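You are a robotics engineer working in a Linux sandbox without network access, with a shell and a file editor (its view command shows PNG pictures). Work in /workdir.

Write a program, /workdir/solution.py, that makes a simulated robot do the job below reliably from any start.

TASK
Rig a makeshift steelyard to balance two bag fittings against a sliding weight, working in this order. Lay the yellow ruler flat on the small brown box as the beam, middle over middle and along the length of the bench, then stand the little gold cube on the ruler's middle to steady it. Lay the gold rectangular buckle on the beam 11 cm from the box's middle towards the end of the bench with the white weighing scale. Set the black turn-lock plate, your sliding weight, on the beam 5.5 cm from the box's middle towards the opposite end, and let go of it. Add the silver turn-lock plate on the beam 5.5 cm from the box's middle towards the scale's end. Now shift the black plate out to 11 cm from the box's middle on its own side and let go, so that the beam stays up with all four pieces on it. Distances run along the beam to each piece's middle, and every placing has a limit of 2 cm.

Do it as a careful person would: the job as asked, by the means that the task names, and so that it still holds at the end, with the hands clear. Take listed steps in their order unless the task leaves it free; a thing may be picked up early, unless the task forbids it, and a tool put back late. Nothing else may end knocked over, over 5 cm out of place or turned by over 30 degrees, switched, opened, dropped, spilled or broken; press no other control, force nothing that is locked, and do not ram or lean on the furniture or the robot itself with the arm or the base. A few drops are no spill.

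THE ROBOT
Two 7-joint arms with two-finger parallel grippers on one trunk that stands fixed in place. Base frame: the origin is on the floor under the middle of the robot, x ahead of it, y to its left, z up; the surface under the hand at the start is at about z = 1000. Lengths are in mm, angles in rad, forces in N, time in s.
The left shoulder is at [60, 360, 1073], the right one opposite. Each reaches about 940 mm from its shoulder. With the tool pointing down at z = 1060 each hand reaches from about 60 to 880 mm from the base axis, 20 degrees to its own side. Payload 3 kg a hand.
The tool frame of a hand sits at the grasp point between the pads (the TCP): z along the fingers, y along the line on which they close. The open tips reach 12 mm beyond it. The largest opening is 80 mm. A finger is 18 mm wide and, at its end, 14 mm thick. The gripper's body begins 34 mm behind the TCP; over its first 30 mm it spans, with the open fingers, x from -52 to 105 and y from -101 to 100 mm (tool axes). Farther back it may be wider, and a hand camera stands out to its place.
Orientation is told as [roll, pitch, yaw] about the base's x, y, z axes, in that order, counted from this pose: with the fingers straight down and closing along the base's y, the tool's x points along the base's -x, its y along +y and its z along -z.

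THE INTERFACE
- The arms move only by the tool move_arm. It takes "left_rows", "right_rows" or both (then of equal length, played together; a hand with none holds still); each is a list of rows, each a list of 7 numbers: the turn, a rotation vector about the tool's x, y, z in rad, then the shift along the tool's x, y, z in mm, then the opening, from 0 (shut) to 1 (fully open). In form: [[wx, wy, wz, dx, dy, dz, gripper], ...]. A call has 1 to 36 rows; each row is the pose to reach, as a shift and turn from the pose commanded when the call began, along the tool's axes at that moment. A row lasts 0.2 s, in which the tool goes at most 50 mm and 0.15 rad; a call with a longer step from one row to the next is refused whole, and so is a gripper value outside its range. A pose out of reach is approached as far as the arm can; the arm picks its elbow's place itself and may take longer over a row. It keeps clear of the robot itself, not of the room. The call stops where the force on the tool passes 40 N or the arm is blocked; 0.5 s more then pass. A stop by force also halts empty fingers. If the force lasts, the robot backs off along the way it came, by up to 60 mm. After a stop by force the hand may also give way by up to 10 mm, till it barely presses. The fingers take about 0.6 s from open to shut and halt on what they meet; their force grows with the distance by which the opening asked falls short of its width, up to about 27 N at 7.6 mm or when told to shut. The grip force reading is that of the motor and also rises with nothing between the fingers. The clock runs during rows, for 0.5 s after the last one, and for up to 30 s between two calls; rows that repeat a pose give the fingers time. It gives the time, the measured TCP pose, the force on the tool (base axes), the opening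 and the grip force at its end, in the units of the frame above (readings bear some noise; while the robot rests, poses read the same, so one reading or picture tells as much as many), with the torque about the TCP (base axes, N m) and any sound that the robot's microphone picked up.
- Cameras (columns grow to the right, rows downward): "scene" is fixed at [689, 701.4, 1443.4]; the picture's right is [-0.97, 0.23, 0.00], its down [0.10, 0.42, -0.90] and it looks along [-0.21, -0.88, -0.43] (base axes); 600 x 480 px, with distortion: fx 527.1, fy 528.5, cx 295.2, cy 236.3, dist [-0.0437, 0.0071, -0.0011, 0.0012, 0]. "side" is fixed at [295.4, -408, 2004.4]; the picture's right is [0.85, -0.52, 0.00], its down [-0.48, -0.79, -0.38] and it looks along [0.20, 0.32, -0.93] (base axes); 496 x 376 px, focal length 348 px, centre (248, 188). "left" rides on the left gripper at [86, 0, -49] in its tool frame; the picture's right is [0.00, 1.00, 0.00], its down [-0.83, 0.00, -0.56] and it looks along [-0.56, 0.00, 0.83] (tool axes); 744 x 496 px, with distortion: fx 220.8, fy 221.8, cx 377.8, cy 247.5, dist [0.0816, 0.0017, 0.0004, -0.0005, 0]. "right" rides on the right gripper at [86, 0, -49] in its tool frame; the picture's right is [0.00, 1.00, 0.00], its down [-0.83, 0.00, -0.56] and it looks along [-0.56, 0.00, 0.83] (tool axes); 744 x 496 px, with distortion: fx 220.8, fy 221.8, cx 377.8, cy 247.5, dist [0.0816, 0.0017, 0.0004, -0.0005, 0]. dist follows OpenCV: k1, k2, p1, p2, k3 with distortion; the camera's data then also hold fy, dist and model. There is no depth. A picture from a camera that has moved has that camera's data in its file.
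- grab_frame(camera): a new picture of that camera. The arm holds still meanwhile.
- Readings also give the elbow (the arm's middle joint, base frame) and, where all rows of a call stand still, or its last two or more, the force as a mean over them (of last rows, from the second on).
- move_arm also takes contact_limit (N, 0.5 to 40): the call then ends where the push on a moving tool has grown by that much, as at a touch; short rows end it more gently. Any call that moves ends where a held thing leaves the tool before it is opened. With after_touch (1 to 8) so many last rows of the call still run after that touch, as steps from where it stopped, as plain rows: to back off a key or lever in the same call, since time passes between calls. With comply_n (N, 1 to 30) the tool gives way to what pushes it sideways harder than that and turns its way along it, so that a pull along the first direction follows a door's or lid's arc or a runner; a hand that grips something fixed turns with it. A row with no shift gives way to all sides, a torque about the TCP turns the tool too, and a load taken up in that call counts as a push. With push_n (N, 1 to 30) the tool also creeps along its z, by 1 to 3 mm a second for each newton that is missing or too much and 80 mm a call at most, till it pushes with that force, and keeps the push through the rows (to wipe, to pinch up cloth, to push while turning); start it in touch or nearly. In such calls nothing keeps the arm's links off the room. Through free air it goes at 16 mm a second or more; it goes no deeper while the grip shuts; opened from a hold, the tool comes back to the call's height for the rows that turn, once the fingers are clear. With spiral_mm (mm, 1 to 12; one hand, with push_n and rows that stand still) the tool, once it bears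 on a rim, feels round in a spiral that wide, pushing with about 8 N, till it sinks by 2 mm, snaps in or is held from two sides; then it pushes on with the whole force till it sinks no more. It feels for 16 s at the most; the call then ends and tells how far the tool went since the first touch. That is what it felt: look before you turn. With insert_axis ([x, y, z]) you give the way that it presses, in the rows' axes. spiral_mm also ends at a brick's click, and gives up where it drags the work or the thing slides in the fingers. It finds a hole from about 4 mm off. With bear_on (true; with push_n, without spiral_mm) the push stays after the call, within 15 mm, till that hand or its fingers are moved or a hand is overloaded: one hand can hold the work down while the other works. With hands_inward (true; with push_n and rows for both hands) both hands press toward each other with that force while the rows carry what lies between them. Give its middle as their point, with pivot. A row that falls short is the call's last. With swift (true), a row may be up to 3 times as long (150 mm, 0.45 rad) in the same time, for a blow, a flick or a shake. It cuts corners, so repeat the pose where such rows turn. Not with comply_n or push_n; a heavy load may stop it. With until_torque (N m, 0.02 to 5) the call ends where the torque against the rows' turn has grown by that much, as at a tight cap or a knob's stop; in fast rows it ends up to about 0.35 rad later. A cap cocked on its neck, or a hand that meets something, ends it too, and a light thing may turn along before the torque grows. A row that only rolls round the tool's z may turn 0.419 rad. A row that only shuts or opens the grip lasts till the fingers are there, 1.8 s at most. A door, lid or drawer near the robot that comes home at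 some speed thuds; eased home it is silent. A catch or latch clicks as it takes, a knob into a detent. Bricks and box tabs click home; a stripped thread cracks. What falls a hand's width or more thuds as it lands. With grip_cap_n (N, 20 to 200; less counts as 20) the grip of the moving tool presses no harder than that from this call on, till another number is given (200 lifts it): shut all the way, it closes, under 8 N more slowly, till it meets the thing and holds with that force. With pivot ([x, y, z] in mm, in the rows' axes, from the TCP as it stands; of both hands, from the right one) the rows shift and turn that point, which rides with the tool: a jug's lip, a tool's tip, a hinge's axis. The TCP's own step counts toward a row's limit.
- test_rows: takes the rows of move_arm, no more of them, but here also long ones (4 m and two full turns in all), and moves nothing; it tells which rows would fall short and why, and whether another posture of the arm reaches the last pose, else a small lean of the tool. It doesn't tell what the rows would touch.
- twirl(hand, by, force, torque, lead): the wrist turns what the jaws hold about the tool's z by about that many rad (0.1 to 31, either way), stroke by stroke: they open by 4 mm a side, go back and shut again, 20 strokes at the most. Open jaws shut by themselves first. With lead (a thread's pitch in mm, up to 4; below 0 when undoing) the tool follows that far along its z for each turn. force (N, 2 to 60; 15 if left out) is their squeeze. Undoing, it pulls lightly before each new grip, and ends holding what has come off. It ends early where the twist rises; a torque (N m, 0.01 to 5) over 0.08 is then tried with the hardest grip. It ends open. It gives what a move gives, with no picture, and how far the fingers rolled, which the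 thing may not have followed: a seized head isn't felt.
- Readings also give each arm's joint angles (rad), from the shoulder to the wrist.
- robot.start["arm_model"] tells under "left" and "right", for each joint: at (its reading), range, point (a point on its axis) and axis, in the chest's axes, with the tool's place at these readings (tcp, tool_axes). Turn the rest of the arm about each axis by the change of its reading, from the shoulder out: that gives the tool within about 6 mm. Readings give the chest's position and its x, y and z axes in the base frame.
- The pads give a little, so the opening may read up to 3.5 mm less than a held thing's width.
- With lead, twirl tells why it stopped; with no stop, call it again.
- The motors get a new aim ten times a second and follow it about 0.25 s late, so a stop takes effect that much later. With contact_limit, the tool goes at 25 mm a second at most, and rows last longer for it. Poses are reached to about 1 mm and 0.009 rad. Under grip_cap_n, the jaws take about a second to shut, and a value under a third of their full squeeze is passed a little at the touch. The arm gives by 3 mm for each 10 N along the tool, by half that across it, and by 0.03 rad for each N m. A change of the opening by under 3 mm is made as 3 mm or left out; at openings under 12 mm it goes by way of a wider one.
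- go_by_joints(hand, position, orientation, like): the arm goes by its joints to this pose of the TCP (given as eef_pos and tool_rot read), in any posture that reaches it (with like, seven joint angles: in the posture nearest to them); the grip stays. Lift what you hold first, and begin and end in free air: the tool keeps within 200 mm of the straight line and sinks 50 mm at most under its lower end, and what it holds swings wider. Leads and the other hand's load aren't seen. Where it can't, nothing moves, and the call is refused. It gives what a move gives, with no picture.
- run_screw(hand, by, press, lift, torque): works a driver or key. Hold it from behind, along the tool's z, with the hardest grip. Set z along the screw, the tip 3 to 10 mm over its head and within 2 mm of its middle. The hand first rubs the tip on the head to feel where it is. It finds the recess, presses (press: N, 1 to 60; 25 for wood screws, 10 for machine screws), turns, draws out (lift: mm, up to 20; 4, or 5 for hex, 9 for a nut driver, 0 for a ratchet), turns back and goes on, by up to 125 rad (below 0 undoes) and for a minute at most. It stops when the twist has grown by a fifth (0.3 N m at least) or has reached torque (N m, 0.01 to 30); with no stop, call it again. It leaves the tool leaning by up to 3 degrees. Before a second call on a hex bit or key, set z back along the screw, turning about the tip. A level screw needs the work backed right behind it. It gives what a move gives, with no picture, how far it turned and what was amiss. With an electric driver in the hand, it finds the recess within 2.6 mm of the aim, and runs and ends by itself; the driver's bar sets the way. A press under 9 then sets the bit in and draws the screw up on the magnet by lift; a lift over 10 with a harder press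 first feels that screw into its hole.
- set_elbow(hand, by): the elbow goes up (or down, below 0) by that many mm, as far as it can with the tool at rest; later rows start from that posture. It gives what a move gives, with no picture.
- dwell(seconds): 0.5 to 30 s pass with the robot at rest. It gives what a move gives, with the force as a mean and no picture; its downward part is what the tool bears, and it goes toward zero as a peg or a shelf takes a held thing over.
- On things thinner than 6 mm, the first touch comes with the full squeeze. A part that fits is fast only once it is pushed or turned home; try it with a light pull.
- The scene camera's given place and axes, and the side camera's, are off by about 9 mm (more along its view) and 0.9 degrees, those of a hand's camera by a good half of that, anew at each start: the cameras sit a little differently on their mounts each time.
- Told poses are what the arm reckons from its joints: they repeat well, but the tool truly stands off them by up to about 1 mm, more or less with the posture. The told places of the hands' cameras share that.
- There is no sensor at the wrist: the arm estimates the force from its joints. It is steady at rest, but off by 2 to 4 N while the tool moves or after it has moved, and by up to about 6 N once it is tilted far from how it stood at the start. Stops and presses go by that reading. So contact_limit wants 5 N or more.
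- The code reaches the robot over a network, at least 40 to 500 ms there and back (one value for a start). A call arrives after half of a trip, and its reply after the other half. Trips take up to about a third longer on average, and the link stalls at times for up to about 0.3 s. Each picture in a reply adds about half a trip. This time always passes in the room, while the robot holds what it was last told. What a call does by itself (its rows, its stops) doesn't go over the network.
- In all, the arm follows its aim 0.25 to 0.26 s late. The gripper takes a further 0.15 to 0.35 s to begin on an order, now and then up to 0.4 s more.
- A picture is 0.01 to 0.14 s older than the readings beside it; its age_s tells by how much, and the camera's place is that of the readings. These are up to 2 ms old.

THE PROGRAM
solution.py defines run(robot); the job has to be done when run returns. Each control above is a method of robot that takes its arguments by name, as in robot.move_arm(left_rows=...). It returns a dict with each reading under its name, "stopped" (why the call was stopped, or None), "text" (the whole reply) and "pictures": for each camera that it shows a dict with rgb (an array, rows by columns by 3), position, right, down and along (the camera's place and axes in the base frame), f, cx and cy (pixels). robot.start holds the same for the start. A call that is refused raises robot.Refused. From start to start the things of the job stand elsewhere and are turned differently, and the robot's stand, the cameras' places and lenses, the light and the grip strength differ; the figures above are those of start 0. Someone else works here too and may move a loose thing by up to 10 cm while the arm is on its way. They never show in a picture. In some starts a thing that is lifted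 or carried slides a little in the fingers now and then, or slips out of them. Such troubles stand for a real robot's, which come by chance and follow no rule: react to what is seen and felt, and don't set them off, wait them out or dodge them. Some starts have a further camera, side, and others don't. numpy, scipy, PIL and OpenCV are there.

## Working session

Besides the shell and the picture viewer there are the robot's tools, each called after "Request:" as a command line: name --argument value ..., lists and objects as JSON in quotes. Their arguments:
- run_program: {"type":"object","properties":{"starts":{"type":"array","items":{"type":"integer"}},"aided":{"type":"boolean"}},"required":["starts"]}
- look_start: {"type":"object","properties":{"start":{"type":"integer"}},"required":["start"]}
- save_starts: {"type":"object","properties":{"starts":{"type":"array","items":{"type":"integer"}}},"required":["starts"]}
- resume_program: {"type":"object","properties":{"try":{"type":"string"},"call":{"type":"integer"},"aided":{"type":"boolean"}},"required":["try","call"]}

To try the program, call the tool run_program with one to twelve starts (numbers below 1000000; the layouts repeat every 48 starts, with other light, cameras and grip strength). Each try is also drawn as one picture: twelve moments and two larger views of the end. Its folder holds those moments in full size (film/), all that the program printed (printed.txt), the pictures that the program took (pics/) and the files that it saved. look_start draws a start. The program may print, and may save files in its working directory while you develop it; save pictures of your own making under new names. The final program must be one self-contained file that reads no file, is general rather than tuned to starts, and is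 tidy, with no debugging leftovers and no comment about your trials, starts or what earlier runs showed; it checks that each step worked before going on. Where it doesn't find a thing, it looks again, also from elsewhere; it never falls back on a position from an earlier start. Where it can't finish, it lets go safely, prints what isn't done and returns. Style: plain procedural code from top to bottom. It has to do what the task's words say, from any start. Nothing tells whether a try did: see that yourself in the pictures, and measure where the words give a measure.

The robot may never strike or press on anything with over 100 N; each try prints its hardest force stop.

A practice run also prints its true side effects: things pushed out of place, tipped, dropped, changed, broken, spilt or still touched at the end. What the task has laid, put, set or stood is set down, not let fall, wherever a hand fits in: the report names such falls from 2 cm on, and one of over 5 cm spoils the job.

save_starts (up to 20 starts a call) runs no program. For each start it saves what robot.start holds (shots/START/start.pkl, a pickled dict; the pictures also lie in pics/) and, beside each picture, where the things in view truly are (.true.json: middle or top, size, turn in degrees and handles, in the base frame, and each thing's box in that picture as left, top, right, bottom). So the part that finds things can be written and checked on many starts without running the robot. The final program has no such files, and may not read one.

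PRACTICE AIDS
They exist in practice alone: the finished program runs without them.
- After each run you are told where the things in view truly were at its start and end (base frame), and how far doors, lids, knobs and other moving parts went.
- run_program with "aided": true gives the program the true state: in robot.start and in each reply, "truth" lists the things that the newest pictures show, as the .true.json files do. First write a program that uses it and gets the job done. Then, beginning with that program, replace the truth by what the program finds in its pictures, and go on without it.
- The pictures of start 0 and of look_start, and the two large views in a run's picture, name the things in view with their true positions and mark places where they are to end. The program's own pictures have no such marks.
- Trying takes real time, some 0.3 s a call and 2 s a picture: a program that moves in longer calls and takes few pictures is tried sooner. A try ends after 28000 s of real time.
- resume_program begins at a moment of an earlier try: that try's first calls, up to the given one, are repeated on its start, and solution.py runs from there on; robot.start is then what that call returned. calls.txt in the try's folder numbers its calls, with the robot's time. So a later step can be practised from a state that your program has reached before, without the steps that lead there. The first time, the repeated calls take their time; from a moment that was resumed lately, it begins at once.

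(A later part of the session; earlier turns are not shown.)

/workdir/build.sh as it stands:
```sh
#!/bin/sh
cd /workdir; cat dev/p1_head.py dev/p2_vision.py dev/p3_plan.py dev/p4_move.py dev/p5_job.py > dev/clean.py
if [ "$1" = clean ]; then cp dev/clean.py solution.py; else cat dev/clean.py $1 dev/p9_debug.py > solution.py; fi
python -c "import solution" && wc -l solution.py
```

```bash
cd /workdir; ./build.sh clean; awk 'length>120' solution.py; sed -n 1,420p solution.py
```

```text
1238 solution.py
"""Rig a steelyard: a ruler on a box, a cube on its middle, two fittings and a sliding weight.

Lengths are in mm and angles in rad, in the robot's base frame.
A thing's place is [x, y, z, yaw, pitch, roll] of the middle of its foot; yaw follows its long side.
A tool pose is [x, y, z, yaw, lean]; the lean is a turn about the line on which the fingers close.
"""
import contextlib
import itertools

import cv2
import numpy as np
from scipy.spatial.transform import Rotation

QUARTER = np.pi / 2
HANDS = ("left", "right")
BENCH_TOP = 1000.0

# The job: each thing and its distance from the box's middle, positive towards the scale.
STEPS = (("ruler", 0), ("cube", 0), ("buckle", 110), ("black plate", -55),
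         ("silver plate", 55), ("black plate", -110))
PLATES = ("black plate", "silver plate")
PIECES = ("cube", "buckle") + PLATES

# The things: length, width and height.
SIZE = {"box": (80, 70, 70), "ruler": (313, 34, 3), "cube": (22, 22, 22), "buckle": (45, 37, 5),
        "black plate": (42, 28, 17), "silver plate": (42, 28, 17)}

# Their shapes as blocks (lowest and highest corner), where one block is not enough.
PLATE_SHAPE = (((-20.4, -13.2, 0.3), (20.4, 13.2, 3.3)), ((-9.6, -1.9, 16), (9.6, 1.9, 16.5)))
SHAPE = {"black plate": PLATE_SHAPE, "silver plate": PLATE_SHAPE,
         "buckle": (((-17, 14.8, 1.5), (17, 17.8, 3.5)), ((-17, -17.8, 1.5), (17, -14.8, 3.5)),
                    ((18.9, -13, 1.5), (21.9, 13, 3.5)), ((-21.9, -13, 1.5), (-18.9, 13, 3.5)),
                    ((-17, -1, 3), (17, 1, 4.3)))}

# Their colours as bounds on yellowness, log(G G / R B), and redness, log(R / G); both are 0 for white.
COLOURLESS = ((-0.23, -0.2), (0.12, 0.14))
TINT = {"bench": ((-0.13, 0.07), (0.05, 0.6)), "box": ((0.02, 0.0), (0.32, 0.45)),
        "ruler": ((0.12, -0.1), (9, 0.22)), "cube": ((0.22, 0.13), (9, 9)), "buckle": ((0.14, 0.09), (9, 9)),
        "black plate": COLOURLESS, "silver plate": COLOURLESS, "scale": ((-0.1, -0.1), (0.1, 0.05))}
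LEAST_FIT = 0.36    # of a shape's edges to a picture's, for a thing to count as seen
LEAST_MARKING = 0.011    # for a face to count as printed or lettered
MAP_CORNER, MAP_STEP, MAP_SHAPE = (150, -1000), 4, (250, 500)

# Ways to hold each thing: the tool's yaw against its long side in degrees, the width between the
# pads (None for a grip askew, only good for a move on the bench), the finger tips' height over
# its foot, the largest lean in degrees, the offsets from its middle, and a cost.
PLATE_GRIPS = (((0,), 5.5, 7, 45, (0, -6, 6), 0), ((90,), 20, 7, 45, (0, -4, 4), 15),
               ((-25, 25, -50, 50), None, 9, 45, (0,), 50))
GRIPS = {"ruler": (((0,), 33, 0, 15, (0, -20, 20, -40, 40, -60, 60, -80, 80, -100, 100), 0),),
         "cube": (((0, 90), 22, 4, 45, (0, -6, 6, -11, 11), 0), ((0, 90), 22, 13, 45, (0, -6, 6), 15),
                  ((22, 45, 68, 112, 135, 158), None, 12, 45, (0,), 50)),
         "buckle": (((0,), 36, 0, 45, (0, -10, 10), 0), ((90,), 44, 0, 45, (0, -8, 8), 3),
                    ((22, 45, 68, 112, 135, 158), None, 0, 40, (0,), 50)),
         "black plate": PLATE_GRIPS, "silver plate": PLATE_GRIPS}
ROLL = 1.22    # how far the cube is tipped to settle on its next face

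# The hand without its fingers, as blocks in the tool's axes (lowest and highest corner).
HAND_BLOCKS = (((-24, -102, -70), (24, 102, -34)), ((-33, -102, -112), (33, 102, -70)),
               ((-53, -19, -92), (-24, 19, -46)), ((70, -18, -88), (106, 18, -47)),
               ((33, -8, -106), (70, 8, -72)), ((-48, -48, -240), (48, 48, -112)))
PADS = (((-8.7, 40.2, -6), (8.5, 49.5, 9.2)), ((-8.7, -49.5, -6), (8.5, -40.2, 9.2)))  # dark, when open
TIP, FINGER_HALF_WIDTH, FULL_OPENING = 12.0, 9.0, 80.0
SHOULDER = {"left": np.array([60.0, 360.0, 1073.0]), "right": np.array([60.0, -360.0, 1073.0])}
OUTWARD = {"left": 1, "right": -1}
ARM_LENGTH, WRIST_BACK, WRIST_OFFSET, ARM_RADIUS = 719.0, 207.0, 88.0, 62.0
LAST_JOINT, LEAST_SPARE = (-3.45, 1.90), 4.0

# Where the left hand waits, in which posture, and from where it looks over the bench; the right hand mirrors it.
PARKING, PLAIN_POSTURE = (400, 520, 1300, 0, 0), (0, -0.5, 0, 2.0, 0, 1.5, 0)
LOOKOUTS = ((400, 400, 1260, 0, 0.15), (640, 370, 1250, 0, 0.1), (640, 100, 1230, 0, 0.1), (440, 100, 1230, 0, 0.1))

robot = None
places = {}    # where each thing was last seen
state = {}     # the latest readings, each hand's aim and camera, the bench's map, what is held or has fallen


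class Stuck(Exception):
    """The job cannot be carried on."""


# ---------------------------------------------------------------- geometry

def heading(angle):
    return np.array([np.cos(angle), np.sin(angle), 0.0])


def nearest_angle(angle, to, period=2 * np.pi):
    return to + (angle - to + period / 2) % period - period / 2


def turn_z(angle):
    c, s = np.cos(angle), np.sin(angle)
    return np.array([[c, -s, 0], [s, c, 0], [0, 0, 1.0]])


def axes_of(place):
    return Rotation.from_euler("ZYX", place[..., 3:]).as_matrix()


def tool_axes(pose):
    c, s = np.cos(pose[4]), np.sin(pose[4])
    return turn_z(pose[3]) @ np.array([[-c, 0, -s], [0, 1, 0], [s, 0, -c]])


def shifted(pose, by):
    return np.r_[pose[:3] + by, pose[3:]]


def turned(place, quarters):
    return np.r_[place[:3], place[3] + quarters * QUARTER, place[4:]]


def backed_off(pose, by):
    return shifted(pose, -by * tool_axes(pose)[:, 2])


def skin(blocks, spacing=7.0):
    """Points spread over the faces of some blocks."""
    points = []
    for low, high in blocks:
        ticks = [np.linspace(a, b, int(np.ceil((b - a) / spacing)) + 1) for a, b in zip(low, high)]
        grid = np.stack(np.meshgrid(*ticks), -1).reshape(-1, 3)
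        points.append(grid[(np.isclose(grid, low) | np.isclose(grid, high)).any(1)])
    return np.vstack(points)


def finger_blocks(opening):
    gap = opening / 2
    return [((-x, min(s * gap, s * (gap + y)), z0), (x, max(s * gap, s * (gap + y)), z1))
            for s in (-1, 1) for x, y, z0, z1 in ((9, 14, -6, TIP), (11, 26, -34, -6))]


def block_of(name):
    length, width, height = SIZE[name]
    return (-length / 2, -width / 2, 0), (length / 2, width / 2, height)


def shape_of(name):
    return np.array(SHAPE.get(name, [block_of(name)]), float)


def distance_to(points, place, size):
    """Distance of each point from a block that stands at a place; below 0 inside it."""
    local = (points - place[:3]) @ axes_of(place) - [0, 0, size[2] / 2]
    beyond = np.abs(local) - np.array(size) / 2
    return np.linalg.norm(np.maximum(beyond, 0), axis=-1) + np.minimum(beyond.max(-1), 0)


HAND_SKIN = skin(HAND_BLOCKS)
OPEN_HAND_SKIN = np.vstack([HAND_SKIN, skin(finger_blocks(FULL_OPENING))])


# ---------------------------------------------------------------- seeing

def view_of(picture, origin, axes):
    """A picture freed of its lens's distortion, with the place and axes of its camera."""
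    lens = np.array([[picture["f"], 0, picture["cx"]], [0, picture.get("fy", picture["f"]), picture["cy"]], [0, 0, 1]])
    rows, columns = picture["rgb"].shape[:2]
    source = cv2.initUndistortRectifyMap(lens, np.array(picture.get("dist", [0.0] * 5)), None, lens,
                                         (columns, rows), cv2.CV_32FC2)[0]
    rgb = cv2.remap(picture["rgb"], source, None, cv2.INTER_CUBIC, borderMode=cv2.BORDER_REPLICATE)
    inside = cv2.inRange(source, (3, 3), (columns - 4, rows - 4)) > 0
    return {"rgb": rgb.astype(np.float32), "lens": lens, "origin": origin, "axes": axes,
            "depth": np.where(inside, 5000, 0).astype(np.float32), "edges": {}}


def at_points(view, image, points):
    """An image's values where some points show in a view, and the points' depths."""
    spots = (points - view["origin"]) @ view["axes"] @ view["lens"].T
    depth = np.maximum(spots[..., 2], 1)
    column, row = (np.clip(spots[..., i] / depth, 0, image.shape[1 - i] - 1).round().astype(int) for i in (0, 1))
    return image[row, column], depth


def in_sight(view, points):
    nearest, depth = at_points(view, view["depth"], points)
    return nearest > depth - 2


def with_solids(view, solids):
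    """The view, knowing how far it sees past some solids, each an origin, axes and blocks."""
    rows, columns = view["depth"].shape
    column, row = np.meshgrid(np.arange(0.5, columns, 2), np.arange(0.5, rows, 2))
    rays = np.tensordot(view["axes"] @ np.linalg.inv(view["lens"]), [column, row, np.ones_like(row)], 1)
    depth = np.full(row.shape, 5000, np.float32)
    for origin, axes, blocks in solids:
        eye, local = (view["origin"] - origin) @ axes, np.tensordot(axes.T, rays, 1).astype(np.float32) + 1e-9
        for low, high in blocks:
            one, other = (np.float32(corner - eye)[:, None, None] / local for corner in (low, high))
            enter, leave = np.minimum(one, other).max(0), np.maximum(one, other).min(0)
            depth = np.where((enter > 0) & (enter < leave), np.minimum(depth, enter), depth)
    depth = cv2.resize(depth, (columns, rows), interpolation=cv2.INTER_NEAREST)
    return dict(view, depth=np.minimum(view["depth"], depth))


def colours_of(view):
    """Each pixel's yellowness and redness."""
    red, green, blue = np.log(cv2.GaussianBlur(view["rgb"], (0, 0), 1) + 8).transpose(2, 0, 1)
    return np.dstack([2 * green - red - blue, red - green])


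def cast_of(view):
    """A camera's colour cast, going by the hand's own white fingers."""
    grey, fingers = view["rgb"].mean(2), (view["depth"] > 0) & (view["depth"] < 100)
    return np.median(colours_of(view)[fingers & (grey >= np.percentile(grey[fingers], 70))], 0)


def tinted(view, name):
    """The pixels that may show a thing. Gold may also glare."""
    glaring = (view["rgb"][..., 0] > 240) & (name in ("cube", "buckle"))
    return np.uint8((cv2.inRange(view["colours"], *TINT[name]) > 0) | glaring)


def edge_field(view, blur):
    """Each pixel's edge as a vector of twice its angle, about 1 long on the ridge of a clear edge."""
    if blur not in view["edges"]:
        smooth = cv2.GaussianBlur(view["rgb"], (0, 0), blur)
        dx, dy = (cv2.Sobel(smooth, -1, *order, scale=blur / 8) for order in ((1, 0), (0, 1)))
        xx, yy, xy = (cv2.transform(a * b, np.ones((1, 3))) for a, b in ((dx, dx), (dy, dy), (dx, dy)))
        reach = 2 * int(blur + 1) + 1
        ridge = cv2.dilate(xx + yy, np.ones((reach, reach), np.uint8)) + 20
        view["edges"][blur] = np.dstack([(yy - xx) / ridge, -2 * xy / ridge])
    return view["edges"][blur]


def edge_model(blocks, count):
    """Points along the edges of some blocks, and for each edge its direction, the normals of the two
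    faces that meet there, its weight, and whether it also shows as a crease between those faces."""
    edges = []
    for (low, high), axis, *sides in itertools.product(np.array(blocks, float), range(3), (-1, 1), (-1, 1)):
        size = high - low
        along, one, other = np.roll(np.eye(3), -axis, 0) * np.c_[[1, *sides]]
        parts = (np.arange(count)[:, None] + 0.5) / count - 0.5
        if size[axis] > 7:
            edges.append((low + size * (0.5 + parts * along + (one + other) / 2), along, one, other,
                          min(size[axis], 60), size.min() > 20))
    return [np.array(column, np.float32) for column in zip(*edges)]


def edge_match(view, model, trials, blur):
    """How well a model's edges lie on the picture's at each trial place, and the share of them in sight."""
    points, ways, one, other, weights, creases = model
    turns = axes_of(trials)
    eye = np.einsum("nij,ni->nj", turns, view["origin"] - trials[:, :3]).astype(np.float32)
    first, second = (eye @ normals.T > (points[:, 0] * normals).sum(1) for normals in (one, other))
    weights = weights * ((first ^ second) | (first & second & (creases > 0)))
    lens = (view["lens"] @ view["axes"].T @ turns).astype(np.float32)
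    spot = lens @ points.reshape(-1, 3).T - lens @ eye[:, :, None]
    depth = np.maximum(spot[:, 2], 3)
    u, v = spot[:, 0] / depth, spot[:, 1] / depth
    seen = (cv2.remap(view["depth"], u, v, cv2.INTER_NEAREST) > depth - 2).reshape(-1, *points.shape[:2])
    field = cv2.remap(edge_field(view, blur), u, v, cv2.INTER_LINEAR).reshape(*seen.shape, 2)
    field = (seen[:, :, None].astype(np.float32) @ field)[:, :, 0]
    way, middle = lens @ ways.T, slice(points.shape[1] // 2, None, points.shape[1])
    du, dv = (way[:, i] * spot[:, 2, middle] - spot[:, i, middle] * way[:, 2] for i in (0, 1))
    agreement = (field[..., 0] * (du * du - dv * dv) + field[..., 1] * 2 * du * dv) / (du * du + dv * dv + 1e-6)
    share = seen.mean(2)
    support = np.sqrt(np.maximum(agreement, 0) / points.shape[1] * share)
    share = (weights * share).sum(1) / weights.sum(1)
    return ((weights * support).sum(1) / weights.sum(1) / (0.7 * share + 0.3)) ** 2, share


NUDGES = np.vstack([np.zeros(6), np.random.RandomState(0).uniform(-1, 1, (100, 6)),
                    np.kron(np.linspace(-2.5, 2.5, 12)[:, None], np.eye(6))])


def refine(view, model, place, spread, blurs):
    """Nudge a place, by less and less, till the model fits best. Gives the place, fit and share in sight."""
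    for blur in blurs:
        nudges = NUDGES * spread
        trials = place + np.c_[nudges[:, :3] @ turn_z(place[3]).T, nudges[:, 3:]]
        fit, seen = edge_match(view, model, trials, blur)
        best = np.argmax(fit)
        place, spread = trials[best], np.multiply(spread, 0.65)
    return place, fit[best], seen[best]


def calibrate(picture, tool_origin, tool_turn):
    """Where a hand's camera truly sits in the tool's frame, going by the open pads, and how well they fit."""
    origin = (picture["position"] - tool_origin) @ tool_turn
    axes = tool_turn.T @ np.array([picture[key] for key in ("right", "down", "along")]).T
    view, model = view_of(dict(picture, rgb=np.minimum(picture["rgb"], 100)), origin, axes), edge_model(PADS, 12)
    trials = np.array([[*shift, 0, 0, 0] for shift in itertools.product(np.arange(-22.0, 23, 2), repeat=3)])
    rough = trials[np.argmax(edge_match(view, edge_model(PADS, 5), trials, 3)[0])]
    pads, fit, _ = refine(view, model, rough, [3, 3, 3, 0.02, 0, 0], (3, 2, 2, 1, 1, 1, 1))
    return fit, (origin - pads[:3]) @ axes_of(pads), axes_of(pads).T @ axes


def rests_of(name, fallen):
    """How a thing may lie, as its height over the bench and its pitch."""
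    top = SIZE["box"][2]
    if name == "ruler":
        slopes = np.radians([3, 6, 10, 14, 18, 23, 28] if fallen else [])
        return [(0, 0), (top, 0)] + [(SIZE[name][0] / 2 * np.sin(slope), slope) for slope in slopes]
    if name == "box" or name in places and not is_raised(places[name]) and name not in state["fallen"]:
        return [(0, 0)]
    return [(0, 0), (top, 0), (top + SIZE["ruler"][2], 0)]


def is_borne(name, points):
    """Whether there is a known surface under each of some points."""
    borne = on_map("top", points) & (points[:, 2] < BENCH_TOP + 30)
    for other in {"box", "ruler"} & places.keys() - {name}:
        above = points[:, 2] - places[other][2] - SIZE[other][2]
        borne |= (distance_to(points, places[other], SIZE[other]) < 6) & (np.abs(above) < 2)
    if name in PIECES and "ruler" in places:
        borne &= distance_to(points + [0, 0, 1.5], places["ruler"], SIZE["ruler"]) > 0
    return borne


def trial_places(view, name, near, radius, step, fallen):
    """The places around a point, in every turn, at which the picture has a thing's colour."""
    length, width, height = SIZE[name]
    ticks = np.arange(-radius, radius + 1, step)
    around = np.stack(np.meshgrid(ticks, ticks, [0]), -1).squeeze()
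    coloured = np.float32(tinted(view, name) * (view["depth"] > 0))
    patch, least = (int(width / step) | 1, 0.05) if name == "buckle" else (5, 0.1)    # the buckle is an open frame
    trials = []
    for level, pitch in rests_of(name, fallen):
        points = around + [near[0], near[1], BENCH_TOP + level]
        share = cv2.blur(at_points(view, coloured, points + [0, 0, height / 2])[0], (patch, patch))
        points = points[(share > least) & (np.linalg.norm(around, axis=2) <= radius)]
        points = points[on_map("top", points) if pitch else is_borne(name, points)]
        period = 2 * np.pi if pitch else QUARTER if length == width else np.pi
        for yaw in np.linspace(0, period, int(period * length / 2 / step) + 2)[1:]:
            trials.append(np.c_[points, np.tile([yaw, pitch, 0], (len(points), 1))])
    return np.vstack(trials)


def on_faces(view, image, name, place):
    """An image's values on those parts of a thing that nothing else hides."""
    points = skin(shape_of(name) + [[1, 1, 0], [-1, -1, 0]], SIZE[name][1] / 10) @ axes_of(place).T + place[:3]
    return at_points(view, image, points[in_sight(view, points)])[0]


def past_others(view, name):
    """The view, knowing what the other things hide."""
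    return with_solids(view, [(place[:3], axes_of(place), shape_of(other) + [[-2, -2, 0], [2, 2, 0]])
                              for other, place in places.items() if other != name])


def is_credible(view, name, place, fit):
    """Whether a place fits well enough, is not another piece's, and has the thing's colour."""
    others = [spot[:3] for other, spot in places.items() if other != name and {name, other} <= set(PIECES)]
    if fit < LEAST_FIT or any(np.linalg.norm(place[:3] - point) < 18 for point in others):
        return False
    if name in PLATES and is_raised(place) and (fit < LEAST_FIT + 0.12 or not is_borne(name, place[None, :3])[0]):
        return False    # glare on the box or the beam can look like a plate
    tint = on_faces(view, tinted(view, name), name, place)
    return tint.sum() > 0.15 * len(tint)


def sightings(view, name, near, radius, fallen=False):
    """Where a thing shows in a view, within a radius of a point, as (fit, place), the best first."""
    length, width, _ = SIZE[name]
    view = past_others(view, name)
    step = (2.5 if radius < 300 else 3.5) if name in PIECES else 5
    per_mm = view["lens"][0, 0] / min(np.linalg.norm(near[:3] - view["origin"]), 250)
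    blur = float(np.clip(round(0.6 * step * per_mm), 1.3, 5))
    trials = trial_places(view, name, near, radius, step, fallen)
    rough, fine = edge_model(shape_of(name), 5), edge_model(shape_of(name), 16)
    fits = np.zeros(len(trials))
    for first in range(0, len(trials), 2000):
        fits[first:first + 2000] = edge_match(view, rough, trials[first:first + 2000], blur)[0]
    starts = [places[name]] if name in places else []
    while len(starts) < 14 and fits.max(initial=0) > 0.1:
        starts.append(trials[np.argmax(fits)])
        fits[np.linalg.norm((trials[:, :3] - starts[-1][:3]) * [1, 1, 3], axis=1) < width / 3] = 0
    found = []
    for start in starts:
        sloping = name == "ruler" and start[4] != 0
        spread = [max(step, length / 20), step, 5 * sloping, 3 * step / length, 0.04 * sloping, 0]
        blurs = (blur, min(blur, 2)) * (1 + sloping) + (1.3, 0.8, 0.8, 0.8)
        place, fit, seen = refine(view, fine, start, spread, blurs)
        fit -= 0.08 * sloping
        if seen > 0.55 and is_credible(view, name, place, fit):
            found.append((fit, place))
    return best_first(found)


def best_first(entries):
    return sorted(entries, key=lambda entry: -entry[0])


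def fit_in_place(view, name):
    """How well a thing fits a view where it was last seen, and the share of it in sight."""
    return refine(past_others(view, name), edge_model(shape_of(name), 16), places[name],
                  [2, 2, 0, 0.01, 0, 0], (3, 2, 1.3, 0.8))[1:]


def marking(view, name):
    """How strongly thin dark strokes show on a thing's top; 0 where the view does not show it well."""
    (length, width, height), place = SIZE[name], places[name]
    ticks = [np.arange(-0.365 * size, 0.365 * size, 0.5) for size in (length, width)]
    points = np.stack(np.meshgrid(*ticks, [height]), -1).squeeze() @ axes_of(place).T + place[:3]
    eye = view["origin"] - points
    clear = in_sight(past_others(view, name), points) & (eye[..., 2] > 0.4 * np.linalg.norm(eye, axis=2))
    clear = cv2.erode(np.uint8(clear), np.ones((15, 15)))[4:-4, 4:-4] > 0
    shade = np.log(at_points(view, cv2.GaussianBlur(view["rgb"].sum(2), (0, 0), 0.7), points)[0] + 24)
    strokes = cv2.morphologyEx(cv2.GaussianBlur(shade, (0, 0), 0.8), cv2.MORPH_BLACKHAT, np.ones((7, 7)))
    return strokes[4:-4, 4:-4][clear].std() if clear.sum() > 300 else 0


def tell_plates_apart(views):
    """Swap the two plates' names if the one taken for black has the lighter shadows."""
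    shades = []
    for name in PLATES:
        greys = [on_faces(past_others(view, name), view["rgb"].mean(2), name, places[name]) for view in views]
        shades.append(np.median([np.percentile(grey, 10) for grey in greys if len(grey) > 300] or [128]))
    if shades[0] > shades[1]:
        places["black plate"], places["silver plate"] = places["silver plate"], places["black plate"]


def map_cells():
    x, y = np.meshgrid(np.arange(MAP_SHAPE[0]), np.arange(MAP_SHAPE[1]), indexing="ij")
    return np.dstack([MAP_CORNER + MAP_STEP * np.dstack([x, y]), np.full(MAP_SHAPE, BENCH_TOP)])


def on_map(kind, points):
    cells = np.clip((points[:, :2] - MAP_CORNER) / MAP_STEP, 0, np.subtract(MAP_SHAPE, 1)).round().astype(int)
```

```bash
cd /workdir; sed -n 421,840p solution.py
```

```text
    return state[kind][cells[:, 0], cells[:, 1]] > 0


def seen_in(views, name):
    """The cells of the map at which any of some views shows a colour."""
    cells = map_cells()
    shown = [at_points(view, tinted(view, name), cells)[0] & in_sight(view, cells) for view in views]
    return np.uint8(np.any(shown, 0))


def map_bench(views):
    """Note where the bench's top is, where it is bare, and how its front edge runs."""
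    count, labels = cv2.connectedComponents(cv2.morphologyEx(seen_in(views, "bench"), cv2.MORPH_OPEN, np.ones((5, 5))))
    if count < 2:
        raise Stuck("the bench was not found")
    bare = np.uint8(labels == 1 + np.argmax(np.bincount(labels.ravel())[1:]))
    state["bare"] = cv2.morphologyEx(bare, cv2.MORPH_CLOSE, np.ones((5, 5)))
    top = cv2.fillConvexPoly(bare.copy(), cv2.convexHull(cv2.findNonZero(bare)), 1)
    state["top"] = cv2.dilate(top, np.ones((7, 7)))
    columns = np.flatnonzero(top.sum(0) > 0.5 * top.sum(0).max())
    edge = map_cells()[top.argmax(0)[columns], columns, :2]
    dx, dy, *state["front"] = cv2.fitLine(np.float32(edge), cv2.DIST_L1, 0, 0.01, 0.001).ravel()
    state["along"] = float(nearest_angle(np.arctan2(dy, dx), QUARTER, np.pi))


def map_ends(views):
    """Wall off what stands at the bench's two ends, and note at which of them the white scale is."""
    turn = turn_z(state["along"])
    front = np.r_[state["front"], BENCH_TOP]
    front += turn[:, 0] * ((places["box"][:3] - front) @ turn[:, 0])
    along, across, _ = ((map_cells() - front) @ turn).transpose(2, 0, 1)
    outlines = cv2.findContours(state["bare"], cv2.RETR_EXTERNAL, cv2.CHAIN_APPROX_SIMPLE)[0]
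    taken = ((cv2.drawContours(state["bare"].copy(), outlines, -1, 1, cv2.FILLED) == 0)
             & np.any([in_sight(view, map_cells()) for view in views], 0)
             & (np.abs(along) > 220) & (-370 < across) & (across < -120))
    disc = cv2.getStructuringElement(cv2.MORPH_ELLIPSE, (17, 17))
    taken = cv2.morphologyEx(np.uint8(taken), cv2.MORPH_OPEN, disc) > 0
    white, whiteness = seen_in(views, "scale"), {}
    for side in (1, -1):
        distance = (side * along)[taken & (side * along > 0)].min(initial=1000)
        wall = np.r_[front + turn @ [side * (distance + 200), -250, 0], state["along"], 0, 0]
        state["ends"].append((wall, (400, 500, 195)))
        state["top"][side * along > distance] = 0
        whiteness[side] = white[taken & (side * along > 0) & (side * along < distance + 150)].sum()
    state["scale side"] = max(whiteness, key=whiteness.get)


# ---------------------------------------------------------------- planning

def bearing(hand, pose):
    x, y, _ = pose[:3] - SHOULDER[hand]
    return np.arctan2(y, x)


def wrist_of(hand, pose):
    """The wrist's middle when the arm reaches out straight to a pose, and the way it points."""
    along = tool_axes(pose)[:, 2]
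    out = pose[:3] - WRIST_BACK * along - SHOULDER[hand]
    out = out - along * (out @ along)
    out /= np.linalg.norm(out)
    return pose[:3] - WRIST_BACK * along - WRIST_OFFSET * out, out


def spare_reach(hand, pose):
    """How much farther the arm could stretch at a pose."""
    return ARM_LENGTH - np.linalg.norm(wrist_of(hand, pose)[0] - SHOULDER[hand])


def within_reach(hand, pose):
    """The pose, drawn in towards the shoulder if it is too far out."""
    for _ in range(3):
        pose = shifted(pose, -max(0, LEAST_SPARE - spare_reach(hand, pose)) * heading(bearing(hand, pose)))
    return pose


def within_wrist_range(hand, pose):
    """The pose with its yaw counted as the last joint can take it, or None."""
    x, y, _ = wrist_of(hand, pose)[1] @ tool_axes(pose)
    joint = nearest_angle(-OUTWARD[hand] * np.arctan2(y, -x), np.mean(LAST_JOINT))
    if not LAST_JOINT[0] < joint < LAST_JOINT[1]:
        return None
    return np.r_[pose[:3], nearest_angle(pose[3], bearing(hand, pose) + OUTWARD[hand] * joint), pose[4]]


def is_raised(place):
    return place[2] > BENCH_TOP + 30


def obstacles(scene, *left_out):
    return [(place, SIZE[name]) for name, place in scene.items() if name not in left_out] + state["ends"]


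def clearance(hand, pose, fingers, blocks):
    """The least gap between the hand or forearm and the blocks or the bench."""
    axes = tool_axes(pose)
    body, fingers = HAND_SKIN @ axes.T + pose[:3], fingers @ axes.T + pose[:3]
    wrist = wrist_of(hand, pose)[0]
    forearm = wrist + np.linspace(0, 0.4, 8)[:, None] * (SHOULDER[hand] + [0, 0, 160] - wrist)
    gaps = [body[:, 2].min() - BENCH_TOP]
    for place, size in blocks:
        top = place[2] + size[2]
        if forearm[:, 2].min() < top + ARM_RADIUS + 15:
            gaps.append(distance_to(forearm, place, size).min() - ARM_RADIUS)
        if distance_to(pose[:3], place, size) < 220:
            near = np.vstack([body[body[:, 2] < top + 15], fingers[fingers[:, 2] < top - 1]])
            gaps.append(distance_to(near, place, size).min(initial=np.inf))
    return min(gaps)


def headroom(name, place, shifts, blocks):
    """The least gap between a thing that rises from a place, shift by shift, and the blocks that hang over it."""
    low, high = block_of(name)
    swept = skin([(np.subtract(low, [2, 2, 0]), np.add(high, [2, 2, 15]))]) @ axes_of(place).T + place[:3]
    return min((distance_to(swept + shifts[:, None], above, size).min() for above, size in blocks
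                if above[2] > place[2] + SIZE["box"][2] / 2), default=np.inf)


def grips_of(name):
    """Every way to hold a thing, the plainest first."""
    length, _, height = SIZE[name]
    grips = []
    for turns, width, lift, most_lean, offsets, cost in GRIPS[name]:
        opening = min((width or length + 12) + 18, FULL_OPENING)
        fingers = skin(finger_blocks(opening))
        for hand, turn, flip, lean, offset in itertools.product(
                HANDS, turns, (0, 180), range(-most_lean, most_lean + 1, 5), offsets):
            tilt, misses = np.radians(lean), state["misses"].count((name, hand, np.radians(turn + flip)))
            grips.append({"name": name, "hand": hand, "turn": np.radians(turn + flip), "lean": tilt,
                          "offset": offset, "width": width, "opening": opening, "fingers": fingers,
                          "lift": lift, "depth": height - lift,
                          "height": lift + TIP * np.cos(tilt) + FINGER_HALF_WIDTH * abs(np.sin(tilt)),
                          "cost": cost + abs(lean) * (1 if lift else 3) + 120 * abs(offset) / length + 20 * misses})
    return sorted(grips, key=lambda grip: grip["cost"])


def pose_for(grip, place):
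    """The tool's pose when a grip holds its thing at a place; None if the wrist can't turn so far."""
    point = place[:3] + axes_of(place) @ (grip["offset"] * heading(grip["turn"]) + [0, 0, grip["height"]])
    lean = grip["lean"] + place[4] * np.cos(grip["turn"])
    return within_wrist_range(grip["hand"], np.r_[point, place[3] + grip["turn"], lean])


def way_out(grip, pose):
    """The poses from a grip back along the fingers to where the hand waits and looks."""
    back = 36 if pose[2] > BENCH_TOP + 60 else 60
    return [pose] + [within_reach(grip["hand"], backed_off(pose, by)) for by in range(12, back + 1, 12)]


def way_up(grip, pose):
    """The same for a loaded hand. An upright one keeps its load low."""
    return way_out(grip, pose)[:3 if abs(pose[4]) < 0.1 else None]


def grip_cost(grip, place, blocks, least_gap=4):
    """What it costs to bring a grip to a place and away again; infinite where it can't be done."""
    hand, pose = grip["hand"], pose_for(grip, place)
    if pose is None:
        return np.inf
    spare = min(spare_reach(hand, pose), spare_reach(hand, backed_off(pose, grip["depth"] + 4)))
    if spare < least_gap:
        return np.inf
    way = way_out(grip, pose)
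    way += [within_reach(hand, shifted(way[-1], [0, 0, up]))
            for up in np.arange(15, BENCH_TOP + 110 - way[-1][2], 15)]
    gap = headroom(grip["name"], place, np.array(way)[:, :3] - pose[:3], blocks)
    for step in way:
        gap = min(gap, clearance(hand, step, grip["fingers"], blocks))
        if gap < least_gap:
            return np.inf
    return (2 * max(0, 12 - gap) + 0.4 * max(0, 20 - spare) + 0.01 * (400 - OUTWARD[hand] * place[1])
            + 2 * abs(pose[3] - bearing(hand, pose)))


def goal_places(name, distance, scene):
    """The places, alike but for their turn, at which a thing is to end; each with a cost."""
    box, along = scene["box"], state["along"]
    if name == "ruler":
        return [(np.r_[box[:2], box[2] + SIZE["box"][2], along + flip, 0, 0], 0) for flip in (0, np.pi)]
    beam = scene["ruler"]
    direction = nearest_angle(beam[3], along, np.pi)
    point = beam[:3] + heading(direction) * (state["scale side"] * distance + (box[:3] - beam[:3]) @ heading(direction))
    return [(np.r_[point[:2], beam[2] + SIZE["ruler"][2], direction + k * QUARTER, 0, 0], 8 * (k % 2))
            for k in range(4)]


def cheapest(options):
    return min(options, key=lambda option: option[0], default=(np.inf, None, None))


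def best_carry(name, grips, goals, scene):
    """The cheapest way to carry a thing to one of its goals, as (cost, grip, goal)."""
    blocks = obstacles(scene, name)
    best = (np.inf, None, None)
    for grip in grips:
        cost = grip["cost"]
        if grip["width"] and cost < best[0]:
            cost += grip_cost(grip, scene[name], blocks)
            if cost < best[0]:
                best = cheapest([best] + [(cost + extra + grip_cost(grip, goal, blocks), grip, goal)
                                          for goal, extra in goals])
    return best


def good_grips(grips, targets, blocks):
    """Those grips that work at one of some places and cost little more than the best, with their cost."""
    found, least = [], np.inf
    for grip in grips:
        if grip["cost"] < least + 20:
            cost = grip["cost"] + min(extra + grip_cost(grip, place, blocks) for place, extra in targets)
            least = min(least, cost)
            found.append((cost, grip))
    return sorted((entry for entry in found if entry[0] < least + 20), key=lambda entry: entry[0])


def cheapest_at(place, priced_grips, blocks):
    """The cheapest of some grips at a place, as (cost, grip, place)."""
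    best = (np.inf, None, None)
    for cost, grip in priced_grips:
        if cost < best[0]:
            best = cheapest([best, (cost + grip_cost(grip, place, blocks), grip, place)])
    return best


def clear_spots(name):
    """Bare places on the bench, away from the beam and the other things, each with a cost."""
    beam, others = np.r_[places["box"][:3], state["along"], 0, 0], obstacles(places, name)
    outline = skin([block_of(name)], 15) @ turn_z(state["along"]).T
    spots = []
    for along, across in itertools.product(range(-390, 391, 30), range(-180, 181, 30)):
        spot = shifted(beam, turn_z(state["along"]) @ [along, across, 0])
        room = min(distance_to(outline + spot[:3], place, size).min() for place, size in others)
        beam_room = np.inf if name == "ruler" else distance_to(spot[:3], beam, SIZE["ruler"])
        if room > 22 and beam_room > 90 and on_map("bare", outline + spot[:3]).all():
            spots.append((0.02 * np.linalg.norm(spot[:2] - places[name][:2])
                          + 0.2 * max(0, 60 - room) + 0.05 * max(0, 160 - beam_room), spot))
    return sorted(spots, key=lambda entry: entry[0])


def best_detour(name, grips, goals, later):
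    """The cheapest carry to a clear spot from which one of some grips takes a thing on to a goal in a later scene."""
    now_blocks, later_blocks = obstacles(places, name), obstacles(later, name)
    first = good_grips(grips_of(name), [(places[name], 0)], now_blocks)
    second = good_grips([grip for grip in grips if grip["width"]], goals, later_blocks)
    best = (np.inf, None, None)
    for extra, spot in clear_spots(name) if first and second else ():
        if first[0][0] + second[0][0] + extra + 12 > best[0]:
            break
        for quarters in range(4) if name == "cube" else (0, 2):
            cost, grip, place = cheapest_at(turned(spot, quarters), first, now_blocks)
            if cost + second[0][0] + extra < best[0]:
                best = cheapest([best, (cost + cheapest_at(place, second, later_blocks)[0] + extra, grip, place)])
    return best


def carry_or_detour(name, grips, goals, later, in_the_way=False):
    """The next carry towards some goals, as (grip, goal, whether that is only a stop on the bench)."""
    cost, grip, goal = best_carry(name, grips, goals, later)
    if cost > 35 or in_the_way:
        detour = best_detour(name, grips, goals, later)
        if detour[0] + 5 < cost or in_the_way:
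            return detour[1], detour[2], True
    return grip, goal, False


def plan_carry(name, distance, beam_laid):
    """The next carry that takes a piece towards its place on the steelyard."""
    later, in_the_way = dict(places), False
    if not beam_laid:
        later["ruler"] = goal_places("ruler", 0, places)[0][0]
        # A ruler that fell lies over what it meets, so then it has to go first.
        on_ruler = "ruler" not in state["fallen"] and distance_to(places[name][:3], places["ruler"], SIZE["ruler"]) < 8
        in_the_way = on_ruler or is_raised(places[name])
    return carry_or_detour(name, grips_of(name), goal_places(name, distance, later), later, in_the_way)


def plan_roll():
    """The next carry towards tipping the cube so far that it settles with its front face up."""
    grips = [grip for grip in grips_of("cube") if abs(np.sin(grip["turn"])) < 0.1 and not grip["offset"]]
    tipped = np.array([0, 0, SIZE["cube"][0] / 2 * np.sin(ROLL), 0, -ROLL, 0])
    goals = [(turned(spot + tipped, quarters), extra)
             for extra, spot in clear_spots("cube")[:30:3] for quarters in range(4)]
    return carry_or_detour("cube", grips, goals, places)


def plan_hand_over(giver):
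    """The other hand's grip for taking the ruler over, and where it can then lay it."""
    takers = [(grip["cost"], grip) for grip in grips_of("ruler") if grip["hand"] != giver["hand"]
              and not grip["lean"] and abs(grip["offset"] - giver["offset"]) == 40]
    for goal in [goal_places("ruler", 0, places)[0][0]] + [spot for _, spot in clear_spots("ruler")]:
        _, taker, _ = cheapest_at(goal, takers, obstacles(places, "ruler"))
        if taker:
            return taker, goal
    return None


# ---------------------------------------------------------------- moving

def reading(hand, what):
    return np.array(state["reply"][f"{hand}_{what}"], float)


def measured_pose(hand):
    point, (x, y, z) = reading(hand, "eef_pos"), measured_axes(hand).T
    rough_yaw = bearing(hand, point) + OUTWARD[hand] * reading(hand, "joint angles")[6]
    return np.r_[point, nearest_angle(np.arctan2(-y[0], y[1]), rough_yaw), np.arctan2(x[2], -z[2])]


def measured_axes(hand):
    return Rotation.from_euler("xyz", reading(hand, "tool_rot")).as_matrix() @ np.diag([-1.0, 1, -1])


def move_through(hand, poses, **options):
    """One call of the arm, a row for each pose. Tells whether it ran to its end."""
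    aim, axes = state["aim"][hand], state["axes"][hand]
    moves = [np.r_[Rotation.from_matrix(axes.T @ tool_axes(pose)).as_rotvec(), (pose[:3] - aim[:3]) @ axes]
             for pose in poses]
    parts = 1 + int(max(np.linalg.norm(moves[0][:3]) / 0.14, np.linalg.norm(moves[0][3:]) / 48))
    moves[:1] = np.linspace(np.zeros(6), moves[0], parts + 1)[1:]    # the first pose may be far from the aim
    rows = [move.tolist() + [state["opening"][hand] / FULL_OPENING] for move in moves]
    state["reply"] = robot.move_arm(**{f"{hand}_rows": rows}, **options)
    state["aim"][hand], state["axes"][hand] = poses[-1], tool_axes(poses[-1])
    return not state["reply"]["stopped"]


def is_at_aim(hand, within):
    miss = measured_pose(hand) - state["aim"][hand]
    return np.linalg.norm(miss[:3]) < within and np.abs(miss[3:]).max() < within / 100


def reset_aim(hand):
    """Count the next rows from where the tool is measured to be."""
    state["aim"][hand], state["axes"][hand] = measured_pose(hand), measured_axes(hand)


def has_drifted(hand):
    """Whether a tool that is off its aim is neither pushed aside nor at the end of its reach."""
    still = [[0] * 6 + [state["opening"][hand] / FULL_OPENING]]
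    return (np.linalg.norm(reading(hand, "force")) < 8
            and "every row is in reach" in robot.test_rows(**{f"{hand}_rows": still})["text"])


def follow(hand, way, step, **options):
    """Take the tool through some poses, so many mm a row. Tells whether it came to the last."""
    poses = [state["aim"][hand]]
    for end in way:
        start = poses[-1]
        count = max(1, np.linalg.norm(end[:3] - start[:3]) / step, np.abs(end[3:] - start[3:]).sum() / 0.12)
        poses += list(np.linspace(start, end, int(np.ceil(count)) + 1)[1:])
    for first in range(1, len(poses), 30):
        part = poses[first:first + 30]
        going = move_through(hand, part, **options)
        for has_settled in (False, True):
            if going and not is_at_aim(hand, 2):
                if has_settled and is_at_aim(hand, 30) and has_drifted(hand):
                    reset_aim(hand)
                going = move_through(hand, part[-1:] * 3, **options)
        if not going or not is_at_aim(hand, 4):
            if not going or not is_at_aim(hand, 30):
                reset_aim(hand)
            return False
    return True


def set_fingers(hand, opening):
    state["opening"][hand] = opening
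    follow(hand, [state["aim"][hand]] * 2, 1)


def feel_along(hand, way, step):
    """Follow a way gently, and give up where the tool twice meets something at one spot."""
    for _ in range(4):
        before = state["aim"][hand]
        ahead = np.argmin([np.linalg.norm(pose[:3] - before[:3]) for pose in way])
        if follow(hand, way[min(ahead + 1, len(way) - 1):], step, contact_limit=6):
            return True
        if np.linalg.norm(state["aim"][hand][:3] - before[:3]) < 1.5 or has_slipped():
            break
    return False


def has_slipped():
    return "left the tool" in (state["reply"]["stopped"] or "")


def safe_height(pose, held=None):
    """The height at which the hand, and what it holds, passes over the bench and all on it."""
    points = np.vstack([OPEN_HAND_SKIN, held["skin"]] if held else [OPEN_HAND_SKIN]) @ tool_axes(pose).T
    height = BENCH_TOP + (30 if held else 100) - points[:, 2].min()
    for place, size in obstacles(places, held and held["name"]):
        top = place[2] + size[2] + size[0] / 2 * abs(np.sin(place[4]))
        level = (points + pose[:3]) * [1, 1, 0] + [0, 0, place[2]]
        over = points[distance_to(level, place * [1, 1, 1, 1, 0, 0], size) < 15, 2]
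        height = max(height, top + 10 - over.min(initial=np.inf))
    return height


def travel(hand, goal, held=None, via=None):
    """Go to a pose over everything in the way; low with a load, well up without one."""
    start = state["aim"][hand]
    corners = np.array([start, goal] if via is None else [start, np.r_[via[:2], goal[2:]], goal])
    legs = np.maximum(np.linalg.norm(np.diff(corners[:, :2], axis=0), axis=1) / 24,
                      np.abs(np.diff(corners[:, 3:], axis=0)).sum(1) / 0.11)
    if legs.sum() < 0.5:
        return follow(hand, [goal], 20)
    way = np.vstack([start] + [np.linspace(a, b, int(leg) + 2)[1:] for a, b, leg in zip(corners, corners[1:], legs)])
    if held:
        way[:, 2] = min(start[2], goal[2])
    needed = np.array([max(safe_height(pose, held), safe_height(within_reach(hand, shifted(pose, [0, 0, 60])), held))
                       for pose in way])
    apart = np.abs(np.subtract.outer(np.arange(len(way)), np.arange(len(way))))
    way[:, 2] = np.maximum(way[:, 2], (needed - 20 * np.maximum(apart - 1, 0)).max(1))
    return follow(hand, [within_reach(hand, pose) for pose in way] + [goal], 32 if held else 45)


def mirrored(hand, pose):
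    return np.multiply(pose, [1, OUTWARD[hand], 1, 1, 1])


def unwind(hand):
    """Lift an empty hand and park it by its joints, which frees an arm that has come to their ends."""
```

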